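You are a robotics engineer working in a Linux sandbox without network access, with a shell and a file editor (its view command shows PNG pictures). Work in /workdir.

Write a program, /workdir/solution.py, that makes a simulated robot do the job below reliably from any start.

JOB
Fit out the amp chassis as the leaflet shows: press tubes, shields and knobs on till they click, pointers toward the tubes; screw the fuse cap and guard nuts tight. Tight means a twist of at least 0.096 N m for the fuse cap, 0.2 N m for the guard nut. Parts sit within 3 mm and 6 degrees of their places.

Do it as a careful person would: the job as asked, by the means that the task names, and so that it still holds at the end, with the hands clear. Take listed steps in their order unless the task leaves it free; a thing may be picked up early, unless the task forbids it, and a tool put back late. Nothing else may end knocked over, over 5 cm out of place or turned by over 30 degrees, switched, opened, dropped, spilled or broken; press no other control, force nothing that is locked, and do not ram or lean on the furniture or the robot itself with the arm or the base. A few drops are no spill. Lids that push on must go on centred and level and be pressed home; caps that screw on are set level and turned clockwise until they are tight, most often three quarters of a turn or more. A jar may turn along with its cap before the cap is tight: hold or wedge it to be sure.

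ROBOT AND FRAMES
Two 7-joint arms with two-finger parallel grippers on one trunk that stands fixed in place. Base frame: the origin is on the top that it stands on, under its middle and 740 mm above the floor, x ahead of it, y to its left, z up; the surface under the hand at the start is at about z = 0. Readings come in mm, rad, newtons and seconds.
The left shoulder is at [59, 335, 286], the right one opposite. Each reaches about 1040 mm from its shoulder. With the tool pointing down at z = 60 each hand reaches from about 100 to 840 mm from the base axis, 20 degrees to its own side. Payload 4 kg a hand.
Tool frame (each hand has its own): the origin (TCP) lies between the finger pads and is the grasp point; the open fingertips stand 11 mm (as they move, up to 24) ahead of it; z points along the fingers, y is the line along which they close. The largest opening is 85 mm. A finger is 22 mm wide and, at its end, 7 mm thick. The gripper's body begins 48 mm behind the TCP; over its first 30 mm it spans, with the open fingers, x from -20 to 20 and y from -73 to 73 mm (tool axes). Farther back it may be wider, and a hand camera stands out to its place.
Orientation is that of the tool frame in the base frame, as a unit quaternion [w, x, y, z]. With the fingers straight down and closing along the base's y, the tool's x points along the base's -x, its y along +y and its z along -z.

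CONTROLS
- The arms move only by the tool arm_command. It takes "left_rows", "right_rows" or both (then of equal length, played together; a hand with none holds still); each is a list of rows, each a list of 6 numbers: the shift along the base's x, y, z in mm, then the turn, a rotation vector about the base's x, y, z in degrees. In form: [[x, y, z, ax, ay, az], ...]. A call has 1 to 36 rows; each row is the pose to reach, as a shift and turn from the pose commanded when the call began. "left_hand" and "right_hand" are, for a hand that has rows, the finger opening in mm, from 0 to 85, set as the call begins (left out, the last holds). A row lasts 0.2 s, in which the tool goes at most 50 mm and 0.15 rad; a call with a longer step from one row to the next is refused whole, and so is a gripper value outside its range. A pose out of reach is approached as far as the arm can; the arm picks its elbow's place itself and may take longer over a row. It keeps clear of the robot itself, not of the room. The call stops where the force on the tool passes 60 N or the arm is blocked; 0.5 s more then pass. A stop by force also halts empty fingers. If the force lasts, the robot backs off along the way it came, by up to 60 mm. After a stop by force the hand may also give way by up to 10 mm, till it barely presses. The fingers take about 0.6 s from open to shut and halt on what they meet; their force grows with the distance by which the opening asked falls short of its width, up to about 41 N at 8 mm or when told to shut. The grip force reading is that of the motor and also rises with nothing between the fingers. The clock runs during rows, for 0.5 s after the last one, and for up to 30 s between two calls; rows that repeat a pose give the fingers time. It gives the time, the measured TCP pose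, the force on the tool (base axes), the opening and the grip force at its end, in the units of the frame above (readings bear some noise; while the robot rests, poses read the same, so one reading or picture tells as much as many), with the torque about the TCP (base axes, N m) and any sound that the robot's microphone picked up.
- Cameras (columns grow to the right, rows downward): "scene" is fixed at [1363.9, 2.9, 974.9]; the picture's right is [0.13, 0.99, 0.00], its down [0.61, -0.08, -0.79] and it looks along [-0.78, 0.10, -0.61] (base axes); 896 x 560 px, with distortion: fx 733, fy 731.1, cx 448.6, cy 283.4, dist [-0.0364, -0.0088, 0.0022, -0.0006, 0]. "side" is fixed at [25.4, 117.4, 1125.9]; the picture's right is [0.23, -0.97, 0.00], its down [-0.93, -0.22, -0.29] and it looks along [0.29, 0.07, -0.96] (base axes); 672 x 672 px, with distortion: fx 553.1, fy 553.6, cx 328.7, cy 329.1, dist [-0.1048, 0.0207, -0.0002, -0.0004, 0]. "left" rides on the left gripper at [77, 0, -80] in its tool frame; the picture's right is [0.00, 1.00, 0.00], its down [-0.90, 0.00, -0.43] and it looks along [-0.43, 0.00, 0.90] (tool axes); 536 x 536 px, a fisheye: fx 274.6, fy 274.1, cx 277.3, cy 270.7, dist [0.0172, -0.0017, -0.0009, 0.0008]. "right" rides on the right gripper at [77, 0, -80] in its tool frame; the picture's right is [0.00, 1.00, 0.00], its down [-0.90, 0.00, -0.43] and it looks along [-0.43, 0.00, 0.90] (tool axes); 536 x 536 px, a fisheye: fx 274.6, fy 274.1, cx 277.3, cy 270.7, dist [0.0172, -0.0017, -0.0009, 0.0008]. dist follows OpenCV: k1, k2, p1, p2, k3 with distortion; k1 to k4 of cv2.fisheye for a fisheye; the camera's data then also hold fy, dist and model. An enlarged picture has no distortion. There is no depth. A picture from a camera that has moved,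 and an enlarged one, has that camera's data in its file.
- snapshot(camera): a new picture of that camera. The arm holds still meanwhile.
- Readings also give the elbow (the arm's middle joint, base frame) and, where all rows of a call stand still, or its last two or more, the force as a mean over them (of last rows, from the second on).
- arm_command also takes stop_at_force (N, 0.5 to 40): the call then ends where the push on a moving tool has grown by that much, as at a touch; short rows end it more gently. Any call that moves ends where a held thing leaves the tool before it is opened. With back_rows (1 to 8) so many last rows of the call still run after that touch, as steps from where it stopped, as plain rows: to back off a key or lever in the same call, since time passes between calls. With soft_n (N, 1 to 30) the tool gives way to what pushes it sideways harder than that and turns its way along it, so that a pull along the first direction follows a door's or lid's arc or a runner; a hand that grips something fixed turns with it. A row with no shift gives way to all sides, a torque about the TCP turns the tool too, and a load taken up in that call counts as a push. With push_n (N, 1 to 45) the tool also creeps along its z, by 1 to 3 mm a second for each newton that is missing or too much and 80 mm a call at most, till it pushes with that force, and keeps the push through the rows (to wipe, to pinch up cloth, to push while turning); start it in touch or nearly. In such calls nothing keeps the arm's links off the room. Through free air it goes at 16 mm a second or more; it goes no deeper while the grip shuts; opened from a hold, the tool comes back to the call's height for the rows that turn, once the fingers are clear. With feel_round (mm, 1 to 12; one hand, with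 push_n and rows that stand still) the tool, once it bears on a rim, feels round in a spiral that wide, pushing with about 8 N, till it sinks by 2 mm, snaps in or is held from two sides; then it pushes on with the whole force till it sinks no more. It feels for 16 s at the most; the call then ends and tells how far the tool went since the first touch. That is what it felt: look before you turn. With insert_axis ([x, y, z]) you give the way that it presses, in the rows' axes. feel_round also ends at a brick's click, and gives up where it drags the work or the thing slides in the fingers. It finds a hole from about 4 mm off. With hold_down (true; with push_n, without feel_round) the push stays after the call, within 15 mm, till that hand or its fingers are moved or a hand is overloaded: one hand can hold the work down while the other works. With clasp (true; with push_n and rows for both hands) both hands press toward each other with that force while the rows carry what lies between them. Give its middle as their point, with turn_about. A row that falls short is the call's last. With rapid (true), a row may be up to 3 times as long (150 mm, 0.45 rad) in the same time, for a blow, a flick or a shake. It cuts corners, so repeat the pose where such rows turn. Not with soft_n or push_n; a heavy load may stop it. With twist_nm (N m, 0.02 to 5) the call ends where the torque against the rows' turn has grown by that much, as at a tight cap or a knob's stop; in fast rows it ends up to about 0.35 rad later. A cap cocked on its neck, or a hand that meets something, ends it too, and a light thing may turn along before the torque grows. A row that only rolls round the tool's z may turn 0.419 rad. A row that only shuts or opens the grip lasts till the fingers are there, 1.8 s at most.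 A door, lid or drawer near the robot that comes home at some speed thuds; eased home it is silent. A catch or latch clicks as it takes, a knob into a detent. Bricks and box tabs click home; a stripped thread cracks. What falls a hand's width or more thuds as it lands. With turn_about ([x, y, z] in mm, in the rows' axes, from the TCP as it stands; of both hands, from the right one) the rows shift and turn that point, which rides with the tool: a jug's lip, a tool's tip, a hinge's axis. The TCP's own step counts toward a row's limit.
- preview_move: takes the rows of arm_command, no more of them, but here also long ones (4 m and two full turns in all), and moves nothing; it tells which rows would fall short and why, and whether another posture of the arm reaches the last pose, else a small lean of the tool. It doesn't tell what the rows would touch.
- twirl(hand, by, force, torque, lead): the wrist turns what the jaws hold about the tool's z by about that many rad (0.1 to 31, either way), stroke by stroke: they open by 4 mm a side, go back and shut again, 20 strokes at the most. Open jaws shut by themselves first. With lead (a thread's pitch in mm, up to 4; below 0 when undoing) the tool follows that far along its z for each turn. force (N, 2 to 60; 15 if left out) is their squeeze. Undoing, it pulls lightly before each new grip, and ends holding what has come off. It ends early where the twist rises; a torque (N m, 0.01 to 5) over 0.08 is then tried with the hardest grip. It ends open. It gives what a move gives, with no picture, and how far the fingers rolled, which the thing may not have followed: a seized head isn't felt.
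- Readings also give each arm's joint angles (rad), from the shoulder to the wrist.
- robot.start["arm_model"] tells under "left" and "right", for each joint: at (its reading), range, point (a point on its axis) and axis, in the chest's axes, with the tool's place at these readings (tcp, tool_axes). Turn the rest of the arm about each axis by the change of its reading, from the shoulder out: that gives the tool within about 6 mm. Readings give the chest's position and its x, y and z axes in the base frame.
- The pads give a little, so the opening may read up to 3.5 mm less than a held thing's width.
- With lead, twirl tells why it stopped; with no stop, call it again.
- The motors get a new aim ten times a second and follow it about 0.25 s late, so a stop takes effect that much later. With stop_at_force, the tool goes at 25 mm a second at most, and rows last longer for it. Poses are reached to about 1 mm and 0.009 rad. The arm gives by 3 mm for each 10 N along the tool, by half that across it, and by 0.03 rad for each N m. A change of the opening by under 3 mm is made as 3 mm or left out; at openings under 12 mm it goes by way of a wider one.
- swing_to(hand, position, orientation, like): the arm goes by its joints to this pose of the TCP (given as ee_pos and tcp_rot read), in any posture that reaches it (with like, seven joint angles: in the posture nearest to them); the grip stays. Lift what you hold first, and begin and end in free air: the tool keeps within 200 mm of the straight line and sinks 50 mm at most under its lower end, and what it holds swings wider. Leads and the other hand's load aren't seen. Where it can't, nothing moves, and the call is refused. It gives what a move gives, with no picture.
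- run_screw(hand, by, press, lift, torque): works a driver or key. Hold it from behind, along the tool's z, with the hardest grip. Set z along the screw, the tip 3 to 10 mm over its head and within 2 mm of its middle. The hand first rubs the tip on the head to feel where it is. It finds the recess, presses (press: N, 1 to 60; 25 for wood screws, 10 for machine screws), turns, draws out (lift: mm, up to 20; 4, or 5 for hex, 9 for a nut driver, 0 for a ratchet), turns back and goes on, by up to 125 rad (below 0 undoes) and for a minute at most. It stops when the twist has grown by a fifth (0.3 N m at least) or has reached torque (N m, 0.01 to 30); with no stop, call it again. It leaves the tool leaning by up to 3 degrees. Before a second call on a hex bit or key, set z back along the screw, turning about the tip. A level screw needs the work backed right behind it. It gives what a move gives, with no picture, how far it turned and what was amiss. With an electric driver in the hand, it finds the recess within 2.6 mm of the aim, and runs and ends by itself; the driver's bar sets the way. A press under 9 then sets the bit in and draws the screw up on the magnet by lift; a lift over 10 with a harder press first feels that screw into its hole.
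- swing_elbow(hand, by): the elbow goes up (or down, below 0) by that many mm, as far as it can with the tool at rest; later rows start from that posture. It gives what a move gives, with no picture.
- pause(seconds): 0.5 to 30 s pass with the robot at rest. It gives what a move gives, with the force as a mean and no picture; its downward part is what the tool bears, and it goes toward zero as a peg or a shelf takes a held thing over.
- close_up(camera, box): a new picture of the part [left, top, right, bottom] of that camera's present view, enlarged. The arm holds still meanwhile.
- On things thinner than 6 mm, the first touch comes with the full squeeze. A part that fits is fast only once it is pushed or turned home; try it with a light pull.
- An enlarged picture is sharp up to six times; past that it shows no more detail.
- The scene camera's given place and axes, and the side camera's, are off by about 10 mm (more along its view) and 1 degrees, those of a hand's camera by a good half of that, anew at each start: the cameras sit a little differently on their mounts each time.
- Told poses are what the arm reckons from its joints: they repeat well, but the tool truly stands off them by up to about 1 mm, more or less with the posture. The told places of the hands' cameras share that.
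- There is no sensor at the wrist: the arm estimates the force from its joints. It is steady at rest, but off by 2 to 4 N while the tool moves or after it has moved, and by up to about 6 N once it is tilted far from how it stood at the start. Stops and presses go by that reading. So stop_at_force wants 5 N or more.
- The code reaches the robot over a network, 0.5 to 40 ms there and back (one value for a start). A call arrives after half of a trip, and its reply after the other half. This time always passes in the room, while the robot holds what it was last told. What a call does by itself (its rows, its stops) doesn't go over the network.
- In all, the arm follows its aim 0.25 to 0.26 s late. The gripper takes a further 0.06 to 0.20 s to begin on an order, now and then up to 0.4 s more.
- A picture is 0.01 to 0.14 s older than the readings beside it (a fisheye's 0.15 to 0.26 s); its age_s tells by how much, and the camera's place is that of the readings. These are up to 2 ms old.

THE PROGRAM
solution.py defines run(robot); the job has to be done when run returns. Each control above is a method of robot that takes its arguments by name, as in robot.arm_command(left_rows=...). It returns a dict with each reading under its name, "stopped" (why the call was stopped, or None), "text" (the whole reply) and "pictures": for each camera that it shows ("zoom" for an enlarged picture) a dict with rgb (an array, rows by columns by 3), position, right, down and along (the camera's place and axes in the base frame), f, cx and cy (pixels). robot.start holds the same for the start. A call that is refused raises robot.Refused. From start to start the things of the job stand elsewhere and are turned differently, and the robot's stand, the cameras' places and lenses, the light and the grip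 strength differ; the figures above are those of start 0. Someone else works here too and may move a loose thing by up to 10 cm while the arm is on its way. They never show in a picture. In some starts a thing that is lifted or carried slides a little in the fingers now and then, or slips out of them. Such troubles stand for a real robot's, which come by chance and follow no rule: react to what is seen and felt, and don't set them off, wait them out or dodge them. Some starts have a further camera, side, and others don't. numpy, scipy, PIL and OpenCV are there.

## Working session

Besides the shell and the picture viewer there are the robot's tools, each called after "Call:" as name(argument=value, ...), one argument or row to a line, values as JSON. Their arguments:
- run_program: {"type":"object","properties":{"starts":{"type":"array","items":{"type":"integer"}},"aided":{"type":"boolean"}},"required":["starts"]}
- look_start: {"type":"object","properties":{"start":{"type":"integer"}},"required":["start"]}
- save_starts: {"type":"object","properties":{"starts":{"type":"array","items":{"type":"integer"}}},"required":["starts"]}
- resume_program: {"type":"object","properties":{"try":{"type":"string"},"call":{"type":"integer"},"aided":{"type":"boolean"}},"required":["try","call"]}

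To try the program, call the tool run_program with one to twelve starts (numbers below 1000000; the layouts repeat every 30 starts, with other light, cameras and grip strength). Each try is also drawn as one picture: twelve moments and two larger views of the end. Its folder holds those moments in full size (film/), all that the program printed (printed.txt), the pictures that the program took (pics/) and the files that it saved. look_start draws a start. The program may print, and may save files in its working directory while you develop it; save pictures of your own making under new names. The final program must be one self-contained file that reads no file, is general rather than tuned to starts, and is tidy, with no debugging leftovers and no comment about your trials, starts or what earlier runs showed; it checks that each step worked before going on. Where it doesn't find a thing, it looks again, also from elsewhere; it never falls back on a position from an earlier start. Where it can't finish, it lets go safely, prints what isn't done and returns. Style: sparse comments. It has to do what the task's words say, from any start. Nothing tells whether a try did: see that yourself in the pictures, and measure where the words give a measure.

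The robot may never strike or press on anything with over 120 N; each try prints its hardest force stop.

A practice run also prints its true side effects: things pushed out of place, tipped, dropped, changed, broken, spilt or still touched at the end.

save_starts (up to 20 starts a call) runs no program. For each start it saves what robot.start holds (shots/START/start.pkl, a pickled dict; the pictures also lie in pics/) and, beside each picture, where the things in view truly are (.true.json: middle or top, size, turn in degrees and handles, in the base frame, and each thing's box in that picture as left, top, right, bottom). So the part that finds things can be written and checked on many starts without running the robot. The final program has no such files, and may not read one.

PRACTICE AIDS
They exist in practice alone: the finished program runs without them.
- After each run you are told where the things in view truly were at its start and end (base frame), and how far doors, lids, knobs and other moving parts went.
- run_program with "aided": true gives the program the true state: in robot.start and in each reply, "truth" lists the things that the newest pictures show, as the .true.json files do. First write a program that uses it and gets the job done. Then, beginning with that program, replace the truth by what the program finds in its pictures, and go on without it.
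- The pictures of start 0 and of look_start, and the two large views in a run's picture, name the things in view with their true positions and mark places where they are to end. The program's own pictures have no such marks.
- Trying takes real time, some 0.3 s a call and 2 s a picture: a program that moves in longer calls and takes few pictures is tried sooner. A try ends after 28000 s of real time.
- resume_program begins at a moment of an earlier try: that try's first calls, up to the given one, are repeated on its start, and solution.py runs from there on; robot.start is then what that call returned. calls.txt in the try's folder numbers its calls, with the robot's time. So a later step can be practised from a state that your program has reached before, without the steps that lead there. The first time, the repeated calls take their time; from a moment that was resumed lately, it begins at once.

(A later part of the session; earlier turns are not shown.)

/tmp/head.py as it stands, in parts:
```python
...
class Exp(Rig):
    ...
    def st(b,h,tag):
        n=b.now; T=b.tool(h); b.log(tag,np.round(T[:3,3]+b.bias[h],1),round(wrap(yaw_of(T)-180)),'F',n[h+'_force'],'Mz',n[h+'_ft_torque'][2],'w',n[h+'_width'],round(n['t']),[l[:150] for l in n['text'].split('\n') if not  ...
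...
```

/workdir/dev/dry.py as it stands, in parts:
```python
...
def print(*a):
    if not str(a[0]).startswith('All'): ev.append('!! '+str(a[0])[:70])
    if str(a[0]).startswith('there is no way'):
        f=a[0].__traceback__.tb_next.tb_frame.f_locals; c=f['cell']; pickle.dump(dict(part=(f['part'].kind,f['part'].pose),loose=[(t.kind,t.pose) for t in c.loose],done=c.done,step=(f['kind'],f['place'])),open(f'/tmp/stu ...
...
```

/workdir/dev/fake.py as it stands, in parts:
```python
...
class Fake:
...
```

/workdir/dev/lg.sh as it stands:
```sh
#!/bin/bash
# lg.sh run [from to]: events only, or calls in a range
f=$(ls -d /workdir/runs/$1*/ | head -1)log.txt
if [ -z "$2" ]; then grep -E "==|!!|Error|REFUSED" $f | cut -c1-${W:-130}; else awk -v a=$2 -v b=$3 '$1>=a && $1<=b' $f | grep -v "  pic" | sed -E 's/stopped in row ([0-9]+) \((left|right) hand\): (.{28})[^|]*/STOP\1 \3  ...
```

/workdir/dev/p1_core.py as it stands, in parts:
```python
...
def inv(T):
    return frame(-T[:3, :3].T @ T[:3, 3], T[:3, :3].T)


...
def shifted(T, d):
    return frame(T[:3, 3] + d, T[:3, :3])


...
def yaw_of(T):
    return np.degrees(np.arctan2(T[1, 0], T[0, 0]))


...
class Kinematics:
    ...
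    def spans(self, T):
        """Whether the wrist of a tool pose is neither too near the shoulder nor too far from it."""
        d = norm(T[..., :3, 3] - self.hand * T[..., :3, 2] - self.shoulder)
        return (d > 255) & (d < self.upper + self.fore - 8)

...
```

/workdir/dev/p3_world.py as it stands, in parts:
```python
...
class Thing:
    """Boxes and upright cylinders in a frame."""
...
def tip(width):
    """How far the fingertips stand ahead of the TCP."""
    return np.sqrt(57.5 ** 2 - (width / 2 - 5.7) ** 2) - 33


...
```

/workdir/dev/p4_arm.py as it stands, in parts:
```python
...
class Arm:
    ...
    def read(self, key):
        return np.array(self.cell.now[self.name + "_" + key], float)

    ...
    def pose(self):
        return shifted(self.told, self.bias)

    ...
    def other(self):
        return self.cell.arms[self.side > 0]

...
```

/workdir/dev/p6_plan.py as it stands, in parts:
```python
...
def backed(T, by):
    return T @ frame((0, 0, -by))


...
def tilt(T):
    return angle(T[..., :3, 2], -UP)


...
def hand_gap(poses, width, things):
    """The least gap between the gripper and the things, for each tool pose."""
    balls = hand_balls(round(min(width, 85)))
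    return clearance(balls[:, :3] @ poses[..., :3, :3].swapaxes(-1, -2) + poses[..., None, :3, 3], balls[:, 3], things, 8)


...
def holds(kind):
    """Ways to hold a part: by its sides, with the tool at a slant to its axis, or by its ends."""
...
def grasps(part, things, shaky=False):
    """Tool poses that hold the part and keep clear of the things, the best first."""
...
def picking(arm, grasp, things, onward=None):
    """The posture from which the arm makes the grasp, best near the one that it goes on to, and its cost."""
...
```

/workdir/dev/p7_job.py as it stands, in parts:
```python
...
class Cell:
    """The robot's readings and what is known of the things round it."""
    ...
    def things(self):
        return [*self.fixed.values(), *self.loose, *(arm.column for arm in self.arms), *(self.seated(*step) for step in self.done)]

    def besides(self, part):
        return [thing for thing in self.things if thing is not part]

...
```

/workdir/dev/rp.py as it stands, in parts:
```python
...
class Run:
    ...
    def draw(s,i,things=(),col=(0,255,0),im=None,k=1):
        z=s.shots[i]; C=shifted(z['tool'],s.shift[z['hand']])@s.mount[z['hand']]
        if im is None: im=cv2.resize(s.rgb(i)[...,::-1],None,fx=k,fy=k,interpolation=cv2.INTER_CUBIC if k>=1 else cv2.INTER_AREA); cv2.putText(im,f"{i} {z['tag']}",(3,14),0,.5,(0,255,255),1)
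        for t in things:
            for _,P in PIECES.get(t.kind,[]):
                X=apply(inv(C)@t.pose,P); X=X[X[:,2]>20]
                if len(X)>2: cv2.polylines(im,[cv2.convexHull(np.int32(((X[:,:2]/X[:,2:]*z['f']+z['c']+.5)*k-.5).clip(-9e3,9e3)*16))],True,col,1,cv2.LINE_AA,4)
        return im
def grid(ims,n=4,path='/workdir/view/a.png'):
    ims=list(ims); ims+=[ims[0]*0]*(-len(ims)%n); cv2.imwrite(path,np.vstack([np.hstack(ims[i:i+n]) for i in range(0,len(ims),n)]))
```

```bash
cd /workdir; W=150 dev/lg.sh 022_start27 | awk '/install knob/{f=1} f' | head -90; grep -c "heard: snap" runs/022_*/log.txt
```

```text
857 2114 == install knob (-78, -80)
863 2124 == closer knob [ 360.1 -372.5   18.6] -> [ 361.3 -369.3   18.6] t0.0 s0.61
863 2124 == pick right slant0 w11.2 open25.2 tilt0 cost2.3 hold [ 0.  0. 39.]
891 2171 == install knob (-78, -15)
899 2190 == closer knob [ 193.6 -424.8   11.8] -> [ 194.1 -420.7   11. ] t126.9 s0.41
899 2190 == relocate knob
899 2190 == relocated False
899 2190 == push knob None
899 2190 == relocate knob
899 2190 == relocated False
905 2210 == closer knob [ 226.9 -464.7   62.4] -> None
911 2227 == closer knob [ 170.5 -326.7   10.6] -> [ 172.6 -328.4   10.6] t0.0 err[-0.4 -1.4 -0.4] dt0.0 dyaw-0.6 s0.67
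911 2227 == relocate knob
911 2227 == relocated False
911 2227 == push knob ('left', array([ 146.8, -326.4,   30.4]), array([36. ,  0.6, -0. ]), np.False_)
921 2267 == install knob (-78, -15)
930 2294 == closer knob [ 194.1 -423.7   11.7] -> [ 193.5 -420.5   10.3] t124.2 s0.42
930 2294 == relocate knob
930 2294 == relocated False
930 2294 == push knob None
930 2294 == relocate knob
930 2294 == relocated False
936 2318 == closer knob [ 206.5 -325.8   10.6] -> [ 202.7 -325.4   10.6] t0.0 err[-0.3 -1.4 -0.4] dt0.0 dyaw-0.9 s0.52
936 2318 == relocate knob
936 2318 == pick left slant0 w32 open46 tilt0 cost6.2 hold [ 0.  -3.  33.6]
956 2370 == relocated True
956 2370 == install knob (-78, -15)
967 2398 == closer knob [ 193.7 -423.5   10.9] -> [ 193.6 -420.6    9.7] t122.7 s0.35
967 2398 == relocate knob
967 2398 == relocated False
967 2398 == push knob None
967 2398 == relocate knob
967 2398 == relocated False
973 2431 == closer knob [ 193.7 -423.5   10.4] -> [ 193.3 -420.4    9.5] t125.6 s0.37
973 2431 == push knob None
973 2431 !! there is no way to take the next part
973 2431 == install knob (-78, -15)
973 2431 == check [332.3 -94.5]
981 2467 == checked [332.3 -94.5]
990 2495 == closer knob [ 193.4 -423.3   10.1] -> [ 193.4 -420.6    9.5] t124.2 s0.40
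990 2495 == relocate knob
990 2495 == relocated False
990 2495 == push knob None
990 2495 == relocate knob
990 2495 == relocated False
1000 2546 == closer knob [ 193.5 -423.6   10.2] -> [ 193.5 -420.9    9.9] t122.1 s0.44
1000 2546 == push knob None
1000 2546 !! there is no way to take the next part
1000 2546 == install knob (-78, -15)
1000 2546 == check [332.3 -94.5]
1012 2591 == checked [332.3 -94.5]
1024 2618 == closer knob [ 130.5 -174.5   10.7] -> [ 131.3 -176.9   10.6] t0.0 err[ 0.3 -0.9 -0.4] dt0.0 dyaw-0.4 s0.66
1024 2618 == pick left slant0 w11.2 open25.2 tilt0 cost2.8 hold [ 0.  0. 39.]
1040 2669 REFUSED swing_to swing_to was refused: it found no way there; nothing moved [ 0.8  0.6  0.1  1.6 -0.4  0.3 -0.6]
1040 2669 REFUSED swing_to swing_to was refused: it found no way there; nothing moved [ 0.8  0.6 -0.2  1.5 -0.9 -0.2 -0.6]
1067 2724 == install knob (-78, 50)
1075 2750 == closer knob [ 193.7 -423.8   10.6] -> [ 193.4 -420.5    9.5] t126.1 s0.38
1075 2750 == relocate knob
1075 2750 == relocated False
1075 2750 == push knob None
1075 2750 == relocate knob
1075 2750 == relocated False
1081 2786 == closer knob [ 193.5 -423.4   10.2] -> [ 193.6 -420.3    9.2] t124.5 s0.40
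1081 2786 == push knob None
1081 2786 !! there is no way to take the next part
1081 2786 == install knob (-78, 50)
1081 2786 == check [332.3 -94.5]
1089 2824 == checked [332.3 -94.5]
1098 2845 == closer knob [ 193.8 -423.3    9.9] -> [ 193.2 -420.7    9.7] t123.2 s0.42
1098 2845 == relocate knob
1098 2845 == relocated False
1098 2845 == push knob None
1098 2845 == relocate knob
1098 2845 == relocated False
1106 2880 == closer knob [ 193.4 -423.6   10.4] -> [ 193.7 -420.9    9.9] t122.5 s0.44
1106 2880 == push knob None
1106 2880 !! there is no way to take the next part
1106 2880 == install knob (-78, 50)
1106 2880 == check [332.3 -94.5]
1116 2920 == checked [332.3 -94.5]
1128 2949 == closer knob [ 193.9 -423.8   10.5] -> [ 193.1 -420.8    9.6] t122.0 s0.47
1128 2949 == relocate knob
1128 2949 == relocated False
1128 2949 == push knob None
1128 2949 == relocate knob
1128 2949 == relocated False
1140 2993 == closer knob [ 193.3 -423.7   10.3] -> [ 193.8 -420.9   10.4] t122.2 s0.44
1140 2993 == push knob None
1140 2993 !! there is no way to take the next part
1140 2993 == install knob (-78, 50)
runs/022_start19/log.txt:12
runs/022_start20/log.txt:12
runs/022_start21/log.txt:12
runs/022_start22/log.txt:12
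runs/022_start23/log.txt:12
runs/022_start24/log.txt:12
runs/022_start26/log.txt:12
runs/022_start27/log.txt:11
runs/022_start28/log.txt:12
runs/022_start29/log.txt:12
runs/022_start41/log.txt:12
runs/022_start55/log.txt:12
```

```bash
cd /workdir/dev; cat > /tmp/a.py <<'E'
exec(open('/workdir/dev/rp.py').read())
R=Run('022_start27')
I=[i for i,z in enumerate(R.shots) if 890<z['call']<=935 and z['tag']=='inspect']
print(I)
ims=[]
for i in I[:3]+I[-6:-3]:
    L=[Thing(k,T) for k,T,s in R.shots[I[3] if i<I[3] else I[-3]]['loose'] if k=='knob']
    ims.append(R.draw(i,L+[R.things['parts tray'],R.things['bin']]))
grid(ims,3)
print({k:(t.pose[:3,3],yaw_of(t.pose)) for k,t in R.things.items()})
print([(k,T,s) for k,T,s in R.shots[I[3]]['loose']])
E
python3 /tmp/a.py
```

```text
[171, 172, 173, 174, 175, 176, 177, 178, 179, 180, 181, 182, 183, 184]
{'table': (array([0., 0., 0.]), np.float64(0.0)), 'room': (array([0., 0., 0.]), np.float64(0.0)), 'trunk': (array([0., 0., 0.]), np.float64(0.0)), 'chassis': (array([332.3, -94.5,   0. ]), np.float64(178.58412878048838)), 'tube tray': (array([329.8, 263.1,   0. ]), np.float64(0.16235946695311396)), 'parts tray': (array([ 373.9, -434.7,    0. ]), np.float64(0.9139785312599169)), 'cable tray': (array([394.3, 452.8,   0. ]), np.float64(0.26875419808444057)), 'bin': (array([ 439.5, -614.8,    0. ]), np.float64(0.04944077358078314)), 'leaflet': (array([498.9, -73.2,   4.7]), np.float64(-3.9160953608267772))}
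[('knob', array([[   0.6,    0.8,    0. ,  170.5],
       [  -0.8,    0.6,    0. , -326.7],
       [   0. ,   -0. ,    1. ,    0.1],
       [   0. ,    0. ,    0. ,    1. ]]), np.float64(0.4236572939585666)), ('fuse cap', array([[  -0.1,    0.9,   -0.4,  512.6],
       [  -0.8,   -0.3,   -0.6, -471.4],
       [  -0.6,    0.2,    0.7,   75.7],
       [   0. ,    0. ,    0. ,    1. ]]), np.float64(0.32018157264576036)), ('knob', array([[  -0.7,    0.6,   -0.5,  232. ],
       [   0.3,   -0.4,   -0.9, -455.6],
       [  -0.7,   -0.7,    0. ,   62. ],
       [   0. ,    0. ,    0. ,    1. ]]), np.float64(0.29415949277751063)), ('fuse', array([[ -0.8,  -0.1,   0.6, 547.1],
       [ -0.1,  -1. ,  -0.2, 414.4],
       [  0.6,  -0.3,   0.8, -13.5],
       [  0. ,   0. ,   0. ,   1. ]]), np.float64(0.17667392904060658)), ('knob', array([[  -0. ,    0.6,   -0.8,  202.4],
       [   1. ,   -0.2,   -0.1, -422.1],
       [  -0.2,   -0.8,   -0.6,   18. ],
       [   0. ,    0. ,    0. ,    1. ]]), np.float64(0.40743674359234017))]
```

View /workdir/view/a.png

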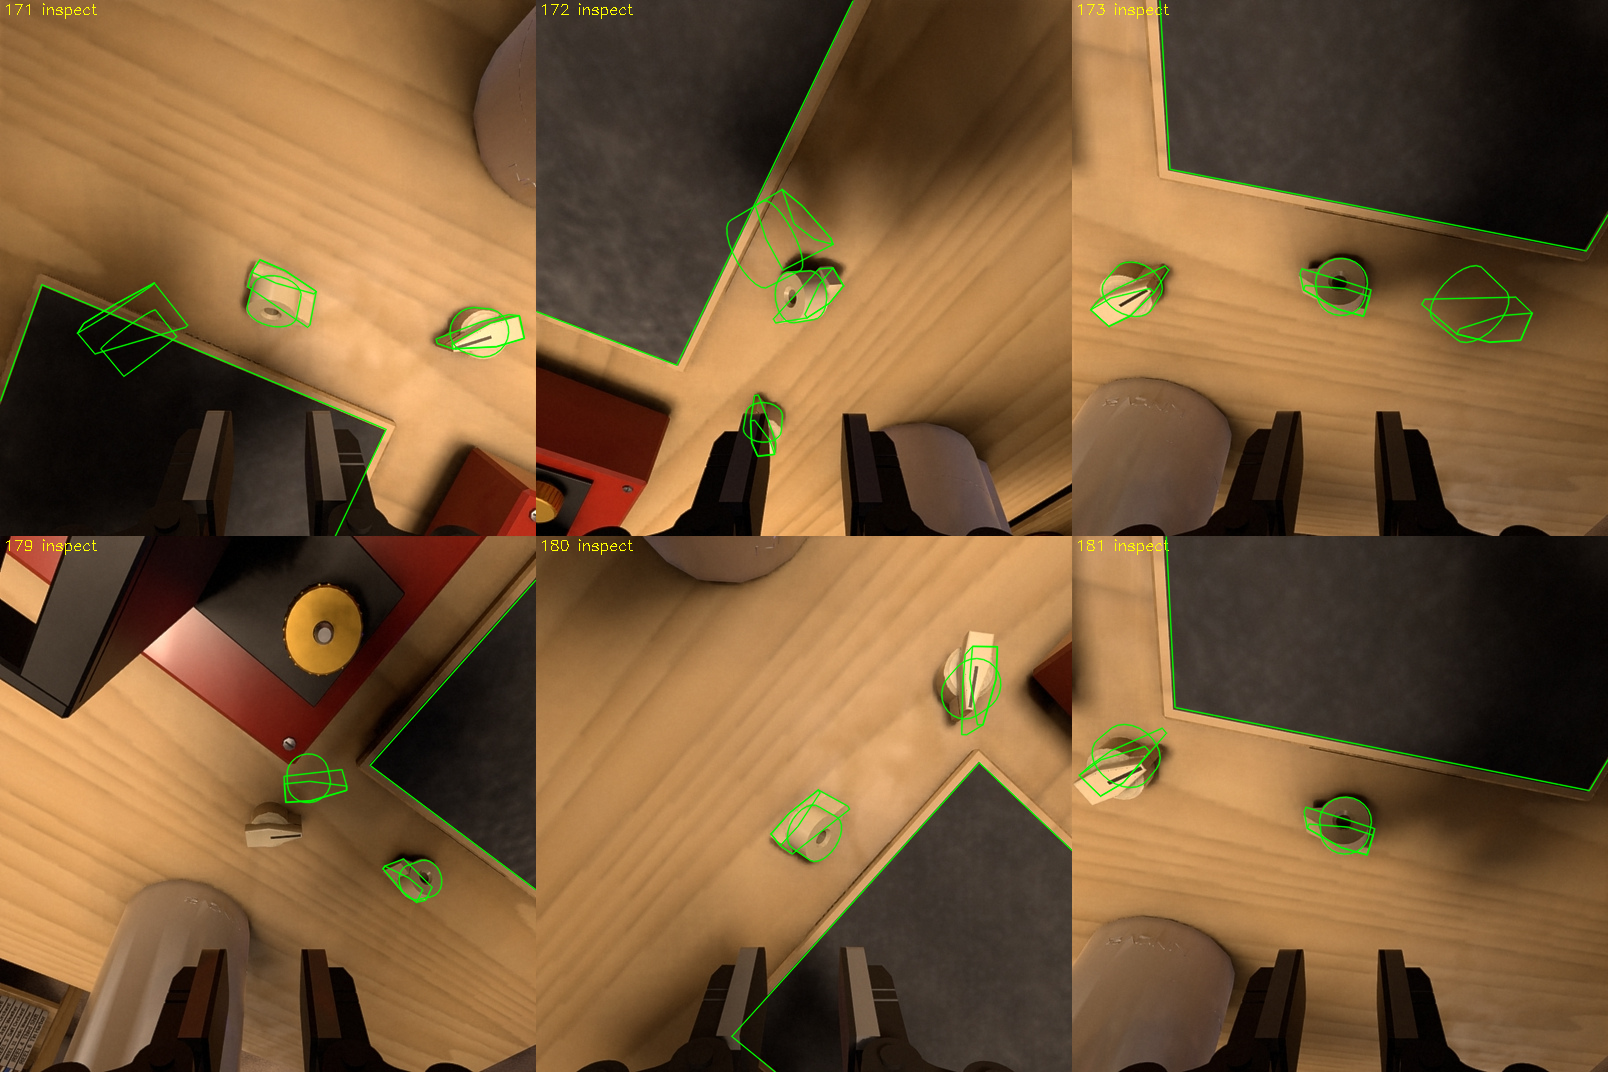

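```bash
cd /workdir/dev; cat fake.py; cat > st.py <<'E'
# planner on a logged state: c,R=state('022_start27',shot)
exec(open('/workdir/dev/rp.py').read()); exec(open('/workdir/dev/fake.py').read())
def state(run,i):
    R=Run(run); c=Cell(Fake(int(R.dir.split('start')[1])%30)); c.fixed=dict(R.things); z=R.shots[i]; c.done=list(z['done']); c.loose=[]
    for k,T,s in z['loose']: t=Thing(k,T); t.sureness=s; c.loose.append(t)
    return c,R
E
cat > /tmp/a.py <<'E'
exec(open('/workdir/dev/st.py').read())
c,R=state('022_start27',-1); print([(p.kind,p.middle,p.sureness) for p in c.loose])
part=[p for p in c.loose if p.kind=='knob'][0]; T=c.besides(part); print(part.pose)
for sh in (0,1):
  G=grasps(part,T,sh); print(len(G), collections.Counter((g.hold.width,g.hold.slant) for g in G))
  for a in c.arms: print(a.name,sum(a.kin.spans(g.tool) for g in G),collections.Counter((g.hold.width,g.hold.slant) for g in G if picking(a,g,T+a.other.aside)[1]<np.inf))
print(a.kin.upper,a.kin.fore,a.kin.hand)
for d in ((0,30,0),(0,100,0),(30,0,0),(-30,0,0),(0,-100,0)):
  G=grasps(Thing('knob',shifted(part.pose,d)),T); print(d,len(G),[sum(picking(a,g,T+a.other.aside)[1]<np.inf for g in G[:60]) for a in c.arms])
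E
python3 /tmp/a.py
```

```text
# kinematic stand-in robot for dry runs
import pickle,json,sys,time
class Fake:
    class Refused(Exception): pass
    def __init__(s,n):
        from truth import truth
        s.start=pickle.load(open(f'/workdir/shots/{n}/start.pkl','rb')); s.start['truth']=truth(n); s.now={k:v for k,v in s.start.items() if k!='pictures'}
        s.kin={h:Kinematics(s.start['arm_model'][h],vec(*s.start['chest position'])) for h in HANDS}; s.n=0
    def setq(s,h,q):
        P,_,R=s.kin[h].forward(q); *x,w=Rotation.from_matrix(R).as_quat()
        s.now.update({h+'_joint angles':q,h+'_ee_pos':P[7],h+'_tcp_rot':[w,*x]})
    def T(s,h):
        w,*x=s.now[h+'_tcp_rot']; return frame(s.now[h+'_ee_pos'],Rotation.from_quat([*x,w]).as_matrix())
    def reply(s,dt): s.now['t']+=dt; s.n+=1; return dict(s.now,stopped=None,text='')
    def swing_to(s,hand,position,orientation,like):
        d=np.abs(np.array(like)-s.now[hand+'_joint angles']).max(); s.setq(hand,np.array(like)); return s.reply(d/.35+.7)
    def arm_command(s,**k):
        for h in HANDS:
            if h+'_hand' in k: s.now[h+'_width']=k[h+'_hand']
            if h+'_rows' in k:
                T=s.T(h); q=np.array(s.now[h+'_joint angles']); n=len(k[h+'_rows'])
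                for r in k[h+'_rows']: q=s.kin[h].track(q,frame(T[:3,3]+r[:3],turn(np.radians(r[3:]))@T[:3,:3]))[0]
                s.setq(h,q)
        return s.reply(.5+.2*n)
    def close_up(s,camera,box):
        C=s.T(camera)@MOUNT
        return dict(s.reply(0),pictures={'zoom':dict(rgb=np.zeros((536,536,3),'u1'),position=C[:3,3],right=C[:3,0],down=C[:3,1],along=C[:3,2],f=440,cx=268,cy=268)})
[('fuse cap', array([ 508.5, -478. ,   84.2]), np.float64(0.32018157264576036)), ('fuse', array([556.7, 410.5,  -1.4]), np.float64(0.17667392904060658)), ('shield', array([ 361.3, -205.5,  141.5]), np.float64(0.25684191204985807)), ('shield', array([ 356. , -278.5,   73.7]), np.float64(0.16432763223526156)), ('knob', array([ 194.1, -423.6,   11.1]), np.float64(0.41981201697204407))]
[[  -0.1    0.6   -0.8  202.7]
 [   1.    -0.2   -0.2 -421.8]
 [  -0.2   -0.8   -0.5   16.8]
 [   0.     0.     0.     1. ]]
0 Counter()
left 0 Counter()
right 0 Counter()
0 Counter()
left 0 Counter()
right 0 Counter()
420.81838157391843 314.382324360301 309.50005691423087
(0, 30, 0) 0 [0, 0]
(0, 100, 0) 0 [0, 0]
(30, 0, 0) 0 [0, 0]
(-30, 0, 0) 0 [0, 0]
(0, -100, 0) 0 [0, 0]
```

```bash
cd /workdir/dev; cat tumble.py; cat > /tmp/a.py <<'E'
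exec(open('/workdir/dev/st.py').read())
c,R=state('022_start27',-1)
part=[p for p in c.loose if p.kind=='knob'][0]; T=c.besides(part)
print(collections.Counter((h.width,h.slant) for h in holds('knob')))
for h in holds('knob'):
    t=part.pose@inv(h.pose)
    if tilt(t)<57 and abs(t[2,1])<.55: print(h.width,h.slant,round(h.cost,1),round(tilt(t)),t[2,1].round(2),backed(t,-tip(h.width))[2,3].round(1),hand_gap(t[None],h.width,T),hand_gap(t[None],h.width+6,T))
E
python3 /tmp/a.py
```

```text
# dry run of tumbled small parts: tumble.py kind layouts...
import sys; kind=sys.argv[1]; lay=list(map(int,sys.argv[2:])); sys.argv=sys.argv[:1]
exec(open('/workdir/dev/dry.py').read())
UPS={'knob':[(-.553,.833,0),(.54,.84,0),(-.2,.795,-.574),(.988,0,.156),(0,0,-1)],'guard nut':[(1,0,0),(0,0,-1)],'fuse cap':[(1,0,0),(0,0,-1)],'fuse':[(1,0,0)],'shield':[(0,0,-1)],'preamp tube':[(1,0,0)]}[kind]
steps=[(k,p) for k,s in SEATS.items() for p in s.places]; step=[s for s in steps if s[0]==kind][-1]
for n in lay:
  for up in UPS:
    L=SC[RUNS[n]]; r=Fake(n); c=Cell(r); c.survey(); rng=np.random.default_rng(n+int(up[0]*100)+1000); c.done=steps[:steps.index(step)]; c.loose=[p for p in c.loose if list(SEATS).index(p.kind)>list(SEATS).index(kind)]; ev.clear(); t0=time.process_time()
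    for _ in range(200):
        deck=rng.random()<.4; p=apply(c.chassis.pose,np.r_[rng.uniform(-100,100),rng.uniform(-200,200),DECK] if deck else np.r_[rng.uniform(-200,200),rng.uniform(-450,250),8*rng.integers(2)])
        t=fit(Thing(kind,frame(p,turn(UP,rng.uniform(0,360))@axis_frame(UP,unit(vec(*up)))[:3,:3].T))); t.pose=lifted(t.pose,p[2]-apply(t.pose,t.skin())[:,2].min()); P=apply(t.pose,t.skin())
        if clearance(P[None],0,c.things)[0]>-.5 and clearance(P[None]-UP,0,c.things)[0]<0 and t.middle[0]>130: break
    c.loose.append(t); where=apply(inv(c.chassis.pose),t.middle)
    try: carry_out(c,step)
    except KeyError: pass
    except Exception: ev.append(traceback.format_exc()[-700:])
    _print(n,up,where,step in c.done,f"robot {r.now['t']:.0f} cpu {time.process_time()-t0:.0f}",'; '.join(k+(f' x{m}' if (m:=len(list(g)))>1 else '') for k,g in itertools.groupby(ev))[:330],flush=True)
Counter({(np.float64(21.0), 180): 120, (23, 15): 36, (23, 30): 36, (23, 38): 36, (23, 45): 36, (23, 52): 36, (23, 60): 36, (23, 75): 36, (23, 90): 36, (23, 110): 36, (23, 135): 36, (23, 150): 36, (23, 165): 36, (32, 75): 36, (32, 90): 36, (32, 110): 36, (32, 15): 32, (32, 30): 32, (32, 38): 32, (32, 45): 32, (32, 52): 32, (32, 60): 32, (32, 135): 32, (32, 150): 32, (32, 165): 32, (23, 0): 18, (32, 0): 16, (11.2, 0): 2})
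32 75 5.1 50 -0.22 8.5 [-21.1] [-21.1]
32 75 5.0 50 -0.22 6.6 [-20.] [-20.]
32 75 5.6 50 -0.22 4.6 [-18.8] [-18.8]
32 75 5.1 50 -0.22 6.2 [-21.] [-21.]
32 75 5.0 50 -0.22 4.3 [-20.1] [-20.1]
32 75 5.2 50 -0.22 2.4 [-19.] [-19.]
32 75 5.1 50 -0.22 2.4 [-20.8] [-20.8]
32 75 5.0 50 -0.22 0.5 [-20.] [-20.]
32 75 5.2 50 -0.22 -1.4 [-19.1] [-19.1]
32 75 5.1 50 0.22 8.5 [-22.7] [-22.7]
32 75 5.0 50 0.22 6.6 [-24.4] [-24.4]
32 75 5.6 50 0.22 4.6 [-26.] [-26.]
32 75 5.1 50 0.22 6.2 [-21.] [-21.]
32 75 5.0 50 0.22 4.3 [-22.2] [-22.2]
32 75 5.2 50 0.22 2.4 [-23.8] [-23.8]
32 75 5.1 50 0.22 2.4 [-20.8] [-20.8]
32 75 5.0 50 0.22 0.5 [-20.] [-20.]
32 75 5.2 50 0.22 -1.4 [-20.1] [-20.1]
32 90 5.1 36 -0.22 7.9 [-44.6] [-44.6]
32 90 5.0 36 -0.22 6.0 [-42.7] [-42.7]
32 90 5.2 36 -0.22 4.1 [-40.8] [-40.8]
32 90 5.1 36 -0.22 5.1 [-41.8] [-41.8]
32 90 5.0 36 -0.22 3.1 [-39.9] [-39.9]
32 90 5.2 36 -0.22 1.2 [-38.] [-38.]
32 90 5.1 36 -0.22 0.2 [-37.] [-37.]
32 90 5.0 36 -0.22 -1.7 [-35.] [-35.]
32 90 5.2 36 -0.22 -3.6 [-33.1] [-33.1]
32 90 5.1 36 0.22 7.9 [-44.6] [-44.6]
32 90 5.0 36 0.22 6.0 [-42.7] [-42.7]
32 90 5.2 36 0.22 4.1 [-40.8] [-40.8]
32 90 5.1 36 0.22 5.1 [-41.8] [-41.8]
32 90 5.0 36 0.22 3.1 [-39.9] [-39.9]
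32 90 5.2 36 0.22 1.2 [-38.] [-38.]
32 90 5.1 36 0.22 0.2 [-37.] [-37.]
32 90 5.0 36 0.22 -1.7 [-35.] [-35.]
32 90 5.2 36 0.22 -3.6 [-33.1] [-33.1]
32 110 5.7 19 -0.22 7.4 [-25.3] [-25.3]
32 110 5.3 19 -0.22 5.5 [-26.8] [-26.8]
32 110 5.1 19 -0.22 3.6 [-28.2] [-28.2]
32 110 5.1 19 -0.22 4.1 [-24.2] [-24.2]
32 110 5.0 19 -0.22 2.2 [-25.7] [-25.7]
32 110 5.1 19 -0.22 0.3 [-27.1] [-27.1]
32 110 5.1 19 -0.22 -1.6 [-22.3] [-22.3]
32 110 5.0 19 -0.22 -3.5 [-23.8] [-23.8]
32 110 5.1 19 -0.22 -5.4 [-25.2] [-25.2]
32 110 5.7 19 0.22 7.4 [-13.4] [-13.4]
32 110 5.3 19 0.22 5.5 [-15.5] [-15.5]
32 110 5.1 19 0.22 3.6 [-17.6] [-17.6]
32 110 5.1 19 0.22 4.1 [-12.2] [-12.2]
32 110 5.0 19 0.22 2.2 [-14.4] [-14.4]
32 110 5.1 19 0.22 0.3 [-16.5] [-16.5]
32 110 5.1 19 0.22 -1.6 [-10.3] [-10.3]
32 110 5.0 19 0.22 -3.5 [-12.4] [-12.4]
32 110 5.1 19 0.22 -5.4 [-14.6] [-14.6]
32 135 5.7 17 -0.22 5.4 [-1.8] [-1.9]
32 135 5.2 17 -0.22 3.5 [-3.8] [-3.8]
32 135 5.5 17 -0.22 4.0 [-3.3] [-3.4]
32 135 5.0 17 -0.22 2.1 [-5.2] [-5.3]
32 135 5.0 17 -0.22 0.2 [-7.1] [-7.2]
32 135 5.0 17 -0.22 -1.7 [-9.] [-9.1]
32 135 5.0 17 -0.22 -3.6 [-10.9] [-11.]
32 135 5.0 17 -0.22 -5.6 [-12.8] [-12.9]
32 135 5.7 17 0.22 5.4 [-1.8] [-1.9]
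32 135 5.2 17 0.22 3.5 [-3.8] [-3.8]
32 135 5.5 17 0.22 4.0 [-3.3] [-3.4]
32 135 5.0 17 0.22 2.1 [-5.2] [-5.3]
32 135 5.0 17 0.22 0.2 [-7.1] [-7.2]
32 135 5.0 17 0.22 -1.7 [-9.] [-9.1]
32 135 5.0 17 0.22 -3.6 [-10.9] [-11.]
32 135 5.0 17 0.22 -5.6 [-12.8] [-12.9]
32 150 5.8 29 -0.22 3.2 [-6.8] [-6.9]
32 150 5.3 29 -0.22 1.3 [-8.7] [-8.8]
32 150 5.7 29 -0.22 2.0 [-7.9] [-8.1]
32 150 5.2 29 -0.22 0.1 [-9.8] [-10.]
32 150 5.0 29 -0.22 -1.8 [-11.8] [-11.9]
32 150 5.4 29 -0.22 -3.2 [-13.2] [-13.3]
32 150 5.0 29 -0.22 -5.2 [-15.1] [-15.2]
32 150 5.0 29 -0.22 -7.1 [-17.] [-17.1]
32 150 5.8 29 0.22 3.2 [-6.8] [-6.9]
32 150 5.3 29 0.22 1.3 [-8.7] [-8.8]
32 150 5.7 29 0.22 2.0 [-7.9] [-8.1]
32 150 5.2 29 0.22 0.1 [-9.8] [-10.]
32 150 5.0 29 0.22 -1.8 [-11.8] [-11.9]
32 150 5.4 29 0.22 -3.2 [-13.2] [-13.3]
32 150 5.0 29 0.22 -5.2 [-15.1] [-15.2]
32 150 5.0 29 0.22 -7.1 [-17.] [-17.1]
32 165 5.8 43 -0.22 2.4 [-9.9] [-10.1]
32 165 5.3 43 -0.22 0.5 [-11.8] [-12.]
32 165 5.8 43 -0.22 1.7 [-10.6] [-10.8]
32 165 5.3 43 -0.22 -0.2 [-12.5] [-12.7]
32 165 5.0 43 -0.22 -2.1 [-14.4] [-14.6]
32 165 5.0 43 -0.22 -2.7 [-15.] [-15.2]
32 165 5.0 43 -0.22 -4.6 [-16.9] [-17.1]
32 165 5.0 43 -0.22 -6.5 [-18.8] [-19.]
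32 165 5.8 43 0.22 2.4 [-9.9] [-10.1]
32 165 5.3 43 0.22 0.5 [-11.8] [-12.]
32 165 5.8 43 0.22 1.7 [-10.6] [-10.8]
32 165 5.3 43 0.22 -0.2 [-12.5] [-12.7]
32 165 5.0 43 0.22 -2.1 [-14.4] [-14.6]
32 165 5.0 43 0.22 -2.7 [-15.] [-15.2]
32 165 5.0 43 0.22 -4.6 [-16.9] [-17.1]
32 165 5.0 43 0.22 -6.5 [-18.8] [-19.]
21.0 180 3.2 36 0.55 7.9 [-55.3] [-55.3]
21.0 180 3.2 43 0.55 8.2 [-6.2] [-7.6]
21.0 180 3.9 36 0.55 7.0 [-58.7] [-58.7]
21.0 180 3.9 43 0.55 9.8 [-4.5] [-5.9]
21.0 180 3.9 36 0.55 8.8 [-51.8] [-51.8]
21.0 180 3.9 43 0.55 6.5 [-7.8] [-9.2]
21.0 180 4.6 36 0.55 6.1 [-61.6] [-61.6]
21.0 180 4.6 43 0.55 11.5 [-2.9] [-4.3]
21.0 180 4.6 36 0.55 9.7 [-48.1] [-48.1]
21.0 180 4.6 43 0.55 4.9 [-9.5] [-10.9]
21.0 180 2.9 36 0.55 4.6 [-53.6] [-53.6]
21.0 180 2.9 43 0.55 5.3 [-9.1] [-10.5]
21.0 180 3.5 36 0.55 3.8 [-56.7] [-56.7]
21.0 180 3.5 43 0.55 6.9 [-7.4] [-8.8]
21.0 180 3.5 36 0.55 5.5 [-50.2] [-50.2]
21.0 180 3.5 43 0.55 3.6 [-10.7] [-12.1]
21.0 180 4.2 36 0.55 2.9 [-59.4] [-59.4]
21.0 180 4.2 43 0.55 8.6 [-5.8] [-7.2]
21.0 180 4.2 36 0.55 6.4 [-46.6] [-46.6]
21.0 180 4.2 43 0.55 2.0 [-12.4] [-13.8]
21.0 180 2.7 36 0.55 -0.2 [-50.7] [-50.7]
21.0 180 2.7 43 0.55 0.9 [-13.5] [-14.9]
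21.0 180 3.4 36 0.55 -1.1 [-53.6] [-53.6]
21.0 180 3.4 43 0.55 2.5 [-11.8] [-13.2]
21.0 180 3.4 36 0.55 0.7 [-47.5] [-47.5]
21.0 180 3.4 43 0.55 -0.8 [-15.1] [-16.5]
21.0 180 4.0 36 0.55 -2.0 [-56.1] [-56.1]
21.0 180 4.0 43 0.55 4.2 [-10.2] [-11.6]
21.0 180 4.0 36 0.55 1.6 [-44.2] [-44.2]
21.0 180 4.0 43 0.55 -2.4 [-16.8] [-18.2]
```

```bash
cd /workdir; W=170; export W; echo 21; dev/lg.sh 022_start21 934 952; echo 22; dev/lg.sh 022_start22 965 1000 | grep -v look; echo 23; dev/lg.sh 022_start23 720 738| grep -v look; echo 24; dev/lg.sh 022_start24 214 236| grep -v look
```

```text
21
934 2274 r let_go grip [ 131.8 -182.7 31.4] d [-0.1 0.1 0. ] F [-0.5 -1.8 0. ] Mz0.16 w40.8 
935 2276 r let_go let_go [ 147.3 -156.6 83.6] d [0.4 0.2 0.3] F [ 1.1 -2.7 -0.5] Mz-0.05 w40.8 
936 2276 == relocated True
936 2276 == install knob (-78, -15)
937 2284 swing r inspect look [ 161.6 -269.4 164.9] d [ 0.4 -0.1 0.1] F [-0.3 2.1 0.3] Mz0.09 w40.8 
939 2286 swing r inspect look [ 133. -204.4 224.4] d [-0.2 -0.2 -0.1] F [ 1.5 -1.3 -0.2] Mz0.00 w40.8 
941 2291 swing r inspect look [ 185.2 -319.9 223.9] d [ 0.6 -0.1 -0.6] F [1.1 0.6 0.8] Mz0.16 w40.8 
942 2291 == closer knob [ 125.6 -276.8 10.6] -> [ 127.9 -274.4 10.6] t0.0 s0.53
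942 2291 == relocate knob
942 2291 == pick right slant45 w32 open38 tilt45 cost11.3 hold [-9.5 -3. 29.6]
943 2294 r pick grip [ 185.2 -319.8 223.9] d [ 0.6 -0. -0.6] F [1.1 0.5 0.9] Mz0.17 w37.6 
944 2303 swing r relocate pick [ 172.1 -310.1 70. ] d [ 0.1 -0.2 -0.2] F [-0.1 1.3 0.2] Mz0.09 w38.0 
946 2304 r relocate pick [ 164. -303. 59.] d [-0. 0.3 -0.6] F [-0.7 1.2 0.1] Mz0.24 w37.6 
947 2308 r relocate pick [ 142.8 -286.1 32. ] d [ 3.6 -2.7 4.2] F [-0.4 1.6 0.8] Mz0.27 w37.6 
948 2309 r let_go let_go [ 176.7 -313.4 74.5] d [ 0.6 -0.7 0.2] F [0.2 2.7 0.6] Mz0.02 w38.0 
948 2309 !! the fingers missed the knob
948 2309 == install knob (-78, -15)
948 2309 == check [324.2 -31.4]
949 2311 swing r inspect look [ 176.4 -313. 134.7] d [-0.4 -0.7 -0.2] F [-0.5 1.6 1.3] Mz0.14 w38.0 
950 2314 swing r inspect look [292.2 -65.9 219.5] d [-0.3 0.9 0.4] F [0.7 0. 0.3] Mz0.12 w38.0 
952 2316 swing r inspect look [209.5 -46.4 223.6] d [-0.2 -0.3 0.4] F [ 1. -0.2 0.9] Mz0.15 w38.0 
22
970 2314 == install knob (-78, 50)
976 2324 == closer knob [149.6 -33. 10.4] -> [148.6 -36.8 10.6] t0.0 s0.57
976 2324 == pick right slant0 w11.2 open25.2 tilt0 cost3.0 hold [ 0. 0. 39.]
977 2326 r pick grip [139.9 -37.4 121.8] d [-0.2 -0.2 -0.2] F [2.3 0.6 0.3] Mz0.09 w25.6 
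978 2332 swing r install pick [150. -34.2 99. ] d [-0.1 -0. -0.1] F [-0.3 -0.4 -0.6] Mz0.09 w25.6 
980 2333 r install pick [150.2 -34.6 84.2] d [ 0.5 -0.6 0.1] F [0.8 0.4 1.3] Mz0.19 w25.6 
981 2337 r install pick [149.8 -34.7 39.2] d [ 0.1 -0.7 0.1] F [ 0.9 -1. 1.2] Mz0.20 w25.6 
982 2338 r pick grip [149.8 -34.7 39.3] d [ 0.1 -0.7 0.2] F [ 1.2 -0.9 1.5] Mz0.17 w12.4 
983 2340 r install pick [150. -34.1 85.9] d [ 0.3 -0.1 -23.2] F [ 0.6 -0.2 -0.7] Mz-0.04 w0.0 STOP11 the held thing left the tool | [148.8 -36.3 57.2] t0.1 
983 2340 !! the knob slipped out of the fingers
983 2340 == install knob (-78, 50)
983 2340 == check [ 334.6 -192.9]
991 2358 == checked [ 334.6 -192.9]
1000 2387 REFUSED swing_to swing_to was refused: it found no way there; nothing moved [ 1.2 0.5 0. 1.9 -0. 1. -0.1]
23
723 1690 == closer fuse cap [ 536.9 -248.1 12.1] -> [ 537. -248.4 12.1] t90.0 err[ 1. -0.4 0.1] dt0.0 s0.53
723 1690 == relocate fuse cap
723 1690 == pick right slant75 w24.4 open38.4 tilt15 cost6.1 hold [13. 0. 24.1]
724 1694 r pick grip [ 529.7 -240.7 123.7] d [-0.3 -0.2 0. ] F [-0.1 0.7 1.5] Mz-0.19 w38.8 
725 1698 swing r relocate pick [ 559.7 -248.3 90.3] d [-0.2 0.2 0.3] F [ 0.1 1. -0.5] Mz-0.16 w38.8 
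726 1698 !! the fuse cap is not where it was
726 1698 == install fuse cap (-72, -160)
726 1698 == check [337.7 16.1]
735 1717 == checked [337.7 16.1]
24
214 474 swing r pick make_way [ 132. -687.2 403.4] d [0. 0.3 0.5] F [ 1.2 -0.2 -1.2] Mz-0.19 w55.5 
215 475 l pick grip [131.4 687.5 403. ] d [-0.1 -0.2 0.2] F [ 2. 0.3 -1.6] Mz-0.06 w39.3 
216 480 swing l install pick [537.1 465.8 396.2] d [ 0.4 -0.2 0.2] F [-0.3 2.1 -2.6] Mz-0.07 w39.3 
217 484 swing l install pick [ 445.2 -136.5 319.1] d [-0.2 0.1 -0.6] F [ 1.5 2.6 -2. ] Mz0.08 w39.3 
218 486 swing l install pick [ 445.5 -136.9 100. ] d [ 0.1 -0.3 0.3] F [ 2.8 0.3 -0.4] Mz-0.06 w39.3 
220 487 l install pick [ 445.6 -136.6 84.8] d [-0.1 0.2 0.1] F [ 1.1 0.6 -2.1] Mz-0.03 w39.3 
221 491 l install pick [ 445.8 -136.9 39.4] d [ 0.1 -0.1 -0.3] F [0.8 0.2 0.6] Mz0.06 w39.3 
222 492 l pick grip [ 445.8 -136.9 39.6] d [ 0.1 -0.1 -0.1] F [0.9 0.1 0.6] Mz0.09 w15.3 
223 493 l let_go grip [ 445.8 -136.9 39.6] d [ 0.1 -0.1 -0.1] F [0.8 0.2 0.6] Mz0.08 w39.3 
224 495 l let_go let_go [ 446.1 -137.2 100. ] d [ 0.4 -0.4 0.3] F [ 1.1 0. -4.2] Mz-0.02 w39.3 
224 495 !! the fingers missed the guard nut
224 495 == install guard nut (58, 184)
224 495 == check [252.2 154. ]
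235 525 == checked [252.2 154. ]
```

```bash
cd /workdir; W=170; export W; echo 26; dev/lg.sh 022_start26 600 622| grep -v look; echo 28; dev/lg.sh 022_start28 592 745 | grep -v "look\|make_way"; echo 55; dev/lg.sh 022_start55 657 682| grep -v look
```

```text
26
600 1438 swing l pick make_way [558.2 415.9 287.5] d [0.1 0. 0.8] F [-3.7 -0.1 1.4] Mz0.13 w29.6 
601 1441 swing l pick make_way [493.9 751.4 436.6] d [-0.1 0.3 -0.1] F [-1.8 0.1 2.2] Mz-0.14 w29.6 
602 1446 swing l pick make_way [131.4 687.4 402.9] d [ 0.1 -0.3 0.1] F [-1.9 0. 0.2] Mz0.02 w29.6 
603 1447 r pick grip [ 131.7 -687.8 402.9] d [-0.4 -0.3 0. ] F [0.4 1.1 1.4] Mz0.22 w45.6 
604 1452 swing r install pick [ 583.1 -385.4 351.3] d [ 0.1 0.2 -0.6] F [0.1 0.2 0.9] Mz0.28 w45.6 
605 1457 swing r install pick [255.6 297.6 237.6] d [ 0.2 0.3 -0.4] F [0.5 0.8 1.1] Mz0.14 w45.6 
606 1459 swing r install pick [255.6 297.5 107.8] d [ 0.2 0.2 -0.2] F [0.4 0.6 0.5] Mz0.16 w45.6 
607 1459 !! the shield is not where it was
607 1459 == install shield (-16, 45)
607 1459 == check [325.3 18. ]
620 1494 == checked [325.3 18. ]
28
593 1428 == closer shield [280.1 213.9 23.9] -> [280.2 213.4 23.9] t90.0 err[ 1.2 -1.6 -0.1] dt0.0 s0.62
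593 1428 == relocate shield
593 1428 == pick right slant90 w31.5 open45.5 tilt15 cost4.2 hold [-38. 0. 20.1]
595 1443 r pick grip [ 132. -687.6 402.5] d [-0.2 -0.3 -0.4] F [ 0.9 -0.4 0. ] Mz0.13 w46.0 
596 1448 swing r relocate pick [ 497.5 -480.2 403.6] d [ 0.2 -0.1 -0.4] F [-0.9 -1.3 -0.9] Mz0.16 w46.0 
597 1453 swing r relocate pick [475.3 37. 429.6] d [-0.5 0.2 -0.4] F [-0.7 -2.2 -1.1] Mz0.28 w46.0 
598 1455 swing r relocate pick [260.8 224.2 101. ] d [-0.3 0.4 -0.3] F [-0.4 -0.6 0.5] Mz0.34 w46.0 
600 1456 r relocate pick [264.5 223.2 86.7] d [-0.1 0.1 -0.1] F [ 0.1 -1.1 1. ] Mz0.34 w46.0 
601 1460 r relocate pick [276.1 220.9 43.5] d [ 0. -0.1 0.1] F [-0.6 -1.6 1. ] Mz0.28 w46.0 
602 1461 r pick grip [276. 220.9 43.4] d [-0.1 -0.1 0. ] F [-0.3 -1.3 0.4] Mz0.28 w21.3 
603 1462 r let_go grip [276. 220.9 43.4] d [-0.1 -0.1 0. ] F [-0.3 -1.4 0.6] Mz0.28 w46.0 
604 1463 r let_go let_go [259.9 223.6 101.3] d [-0.9 -0.2 -0. ] F [-0.7 -1.7 0.3] Mz0.09 w46.0 
604 1463 !! the fingers missed the shield
604 1463 == install shield (-16, 105)
604 1463 == check [332.6 -68.4]
617 1494 == checked [332.6 -68.4]
627 1516 == closer shield [280.2 213.4 23.9] -> [266.6 257.4 23.9] t90.0 err[ 1.6 -1.6 -0.1] dt-0.0 s0.62
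627 1516 == relocate shield
627 1516 == pick left slant110 w31.5 open45.5 tilt20 cost2.1 hold [35.7 0. 3.6]
628 1521 l pick grip [299.1 204.8 133.9] d [-0.1 -0.1 -0.1] F [-2.5 -0.9 -2.5] Mz-0.13 w45.2 cpu4
629 1529 swing l relocate pick [280.2 243.4 95.5] d [-0.3 -0.3 -0.4] F [-1.2 1.1 -2.8] Mz-0.20 w45.2 
631 1530 l relocate pick [276.6 247.5 81.2] d [-0.4 0.1 -0.6] F [-2.3 1.7 -2.3] Mz-0.02 w45.2 
632 1533 l relocate pick [265.9 258.7 39.3] d [-0.1 0.5 -0.2] F [ 0.1 1.5 -3.1] Mz-0.01 w45.2 
633 1534 l pick grip [265.9 258.7 39.3] d [-0.1 0.5 -0.2] F [ 0.2 1.5 -3.1] Mz0.00 w31.5 
634 1538 l relocate pick [265.9 258.2 109.5] d [-0.1 -0. -0. ] F [-0.6 0. -4. ] Mz-0.53 w31.5 | [267. 257.2 94.1] t90.1 err[ 2. -0.8 0.1] dt0.1 
635 1540 swing l put_down bring [363.8 244.3 97.8] d [-144.7 -27.5 33.4] F [-2.4 0.2 -2.3] Mz-0.29 w21.3 stopped (left hand): the held thing left the tool; the commanded 
635 1540 !! the shield slipped out of the fingers
645 1564 == install shield (-16, 105)
645 1564 == check [332.6 -68.4]
657 1595 == checked [332.6 -68.4]
669 1620 == closer shield [385.5 176.8 40.2] -> [385.8 177.2 39.3] t90.4 err[ 0.8 -0.8 0.3] dt0.4 s0.63
669 1620 == pick right slant60 w32 open46 tilt30 cost8.2 hold [12.1 0. 23.6]
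674 1637 swing r install pick [ 536.8 -429.5 335.7] d [ 0.3 -0.2 -0.2] F [-0.7 -1.3 0.7] Mz0.08 w46.0 
675 1641 swing r install pick [398.5 159.6 235.6] d [ 0.2 -0.2 0.1] F [-0.4 -0.9 1.1] Mz-0.03 w46.0 
676 1642 swing r install pick [398.1 159.5 105. ] d [-0.2 -0.3 -0.5] F [-0.3 -0.6 0.3] Mz0.04 w46.0 
678 1643 r install pick [393.6 166.2 92.6] d [-0.2 0.3 0. ] F [-1. -0.5 0. ] Mz0.09 w46.0 
679 1647 r install pick [380.3 184.6 53.3] d [-0.3 0.2 -0.5] F [ 0.6 -1.6 0.2] Mz0.05 w46.0 
680 1648 r pick grip [380.3 184.6 53.5] d [-0.3 0.2 -0.3] F [ 0.5 -1.6 1.2] Mz0.00 w31.5 
681 1649 r install pick [380.9 184.1 81.9] d [ 0.3 -0.3 -41.9] F [ 0.4 0.4 -0.5] Mz0.02 w22.0 STOP7 the held thing left the tool | [386.2 176.6 67.7] t90.4 err[ 6.2 -6.4 
681 1649 !! the shield slipped out of the fingers
696 1686 == install shield (-16, 105)
696 1686 == check [332.6 -68.4]
707 1710 == checked [332.6 -68.4]
719 1732 == closer shield [381.4 180.8 41.3] -> [381.6 180.9 39.3] t89.9 err[ 1.6 -2.1 0.3] dt-0.1 s0.67
719 1732 == push shield ('left', array([356.4, 164.8, 62.9]), array([15.1, 9.7, -0. ]), np.False_)
720 1736 l push grip [391.8 178.9 152.5] d [ 0.3 0.2 -0.4] F [ 0.3 0.8 -2.7] Mz-0.20 w0.0 
721 1744 swing l install push [356.9 164.7 122.7] d [ 0.5 -0.1 -0.2] F [ 0. 0.6 -2. ] Mz-0.30 w0.0 
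722 1745 l install push [355.8 165. 108. ] d [-0.6 0.2 0.1] F [-2.1 1.1 -2.6] Mz-0.15 w0.0 
723 1749 l install push [356. 165.1 62.5] d [-0.4 0.3 -0.4] F [ 0.4 2.2 -1.7] Mz-0.17 w0.0 
724 1750 l install push [371.6 174.3 64.1] d [ 0.1 -0.2 1.2] F [-1.7 0. -0.3] Mz-0.37 w0.0 
725 1752 l install push [370. 173.3 122.8] d [ 0.1 -0.1 -0.1] F [-0.5 0.6 -2.7] Mz-0.40 w0.0 
725 1752 !! the shield had to be moved
725 1752 == install shield (-16, 105)
725 1752 == check [332.6 -68.4]
735 1770 == checked [332.6 -68.4]
55
659 1586 == closer fuse cap [ 452.4 -263. 19.6] -> [ 452.4 -262.7 19.6] t0.0 err[ 0.4 0.3 -0.4] dt0.0 s0.79
659 1586 == pick right slant0 w24.4 open38.4 tilt0 cost1.4 hold [ 0. 0. 28.6]
660 1589 r pick grip [ 445.3 -255.8 130.8] d [-0.2 -0.5 -0.4] F [-2.2 0. 0.2] Mz0.01 w38.7 
661 1590 swing r install pick [ 452.6 -262.7 96.6] d [ 0.1 -0. -0.1] F [-2.1 -0.2 -1. ] Mz-0.02 w38.7 
663 1591 r install pick [ 452.3 -261.9 81.2] d [-0.2 0.7 -0.5] F [-1.8 -0.9 -0.7] Mz-0.08 w38.7 
664 1595 r install pick [ 452.6 -262.4 36.7] d [ 0.1 0.2 -0. ] F [-1.2 -0.4 1.1] Mz-0.06 w38.7 
665 1596 r pick grip [ 452.7 -262.3 36.6] d [ 0.2 0.3 -0.1] F [-1.4 -0.3 1. ] Mz-0.06 w14.1 
666 1597 r let_go grip [ 452.7 -262.3 36.6] d [ 0.2 0.3 -0.1] F [-1.6 -0.4 1.1] Mz-0.07 w38.7 
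667 1598 r let_go let_go [ 452.9 -262.2 96.9] d [0.4 0.4 0.2] F [-1.5 -0.4 -0.8] Mz-0.17 w38.7 
667 1598 !! the fingers missed the fuse cap
667 1598 == install fuse cap (-72, -160)
667 1598 == check [325.8 70. ]
677 1619 == checked [325.8 70. ]
```

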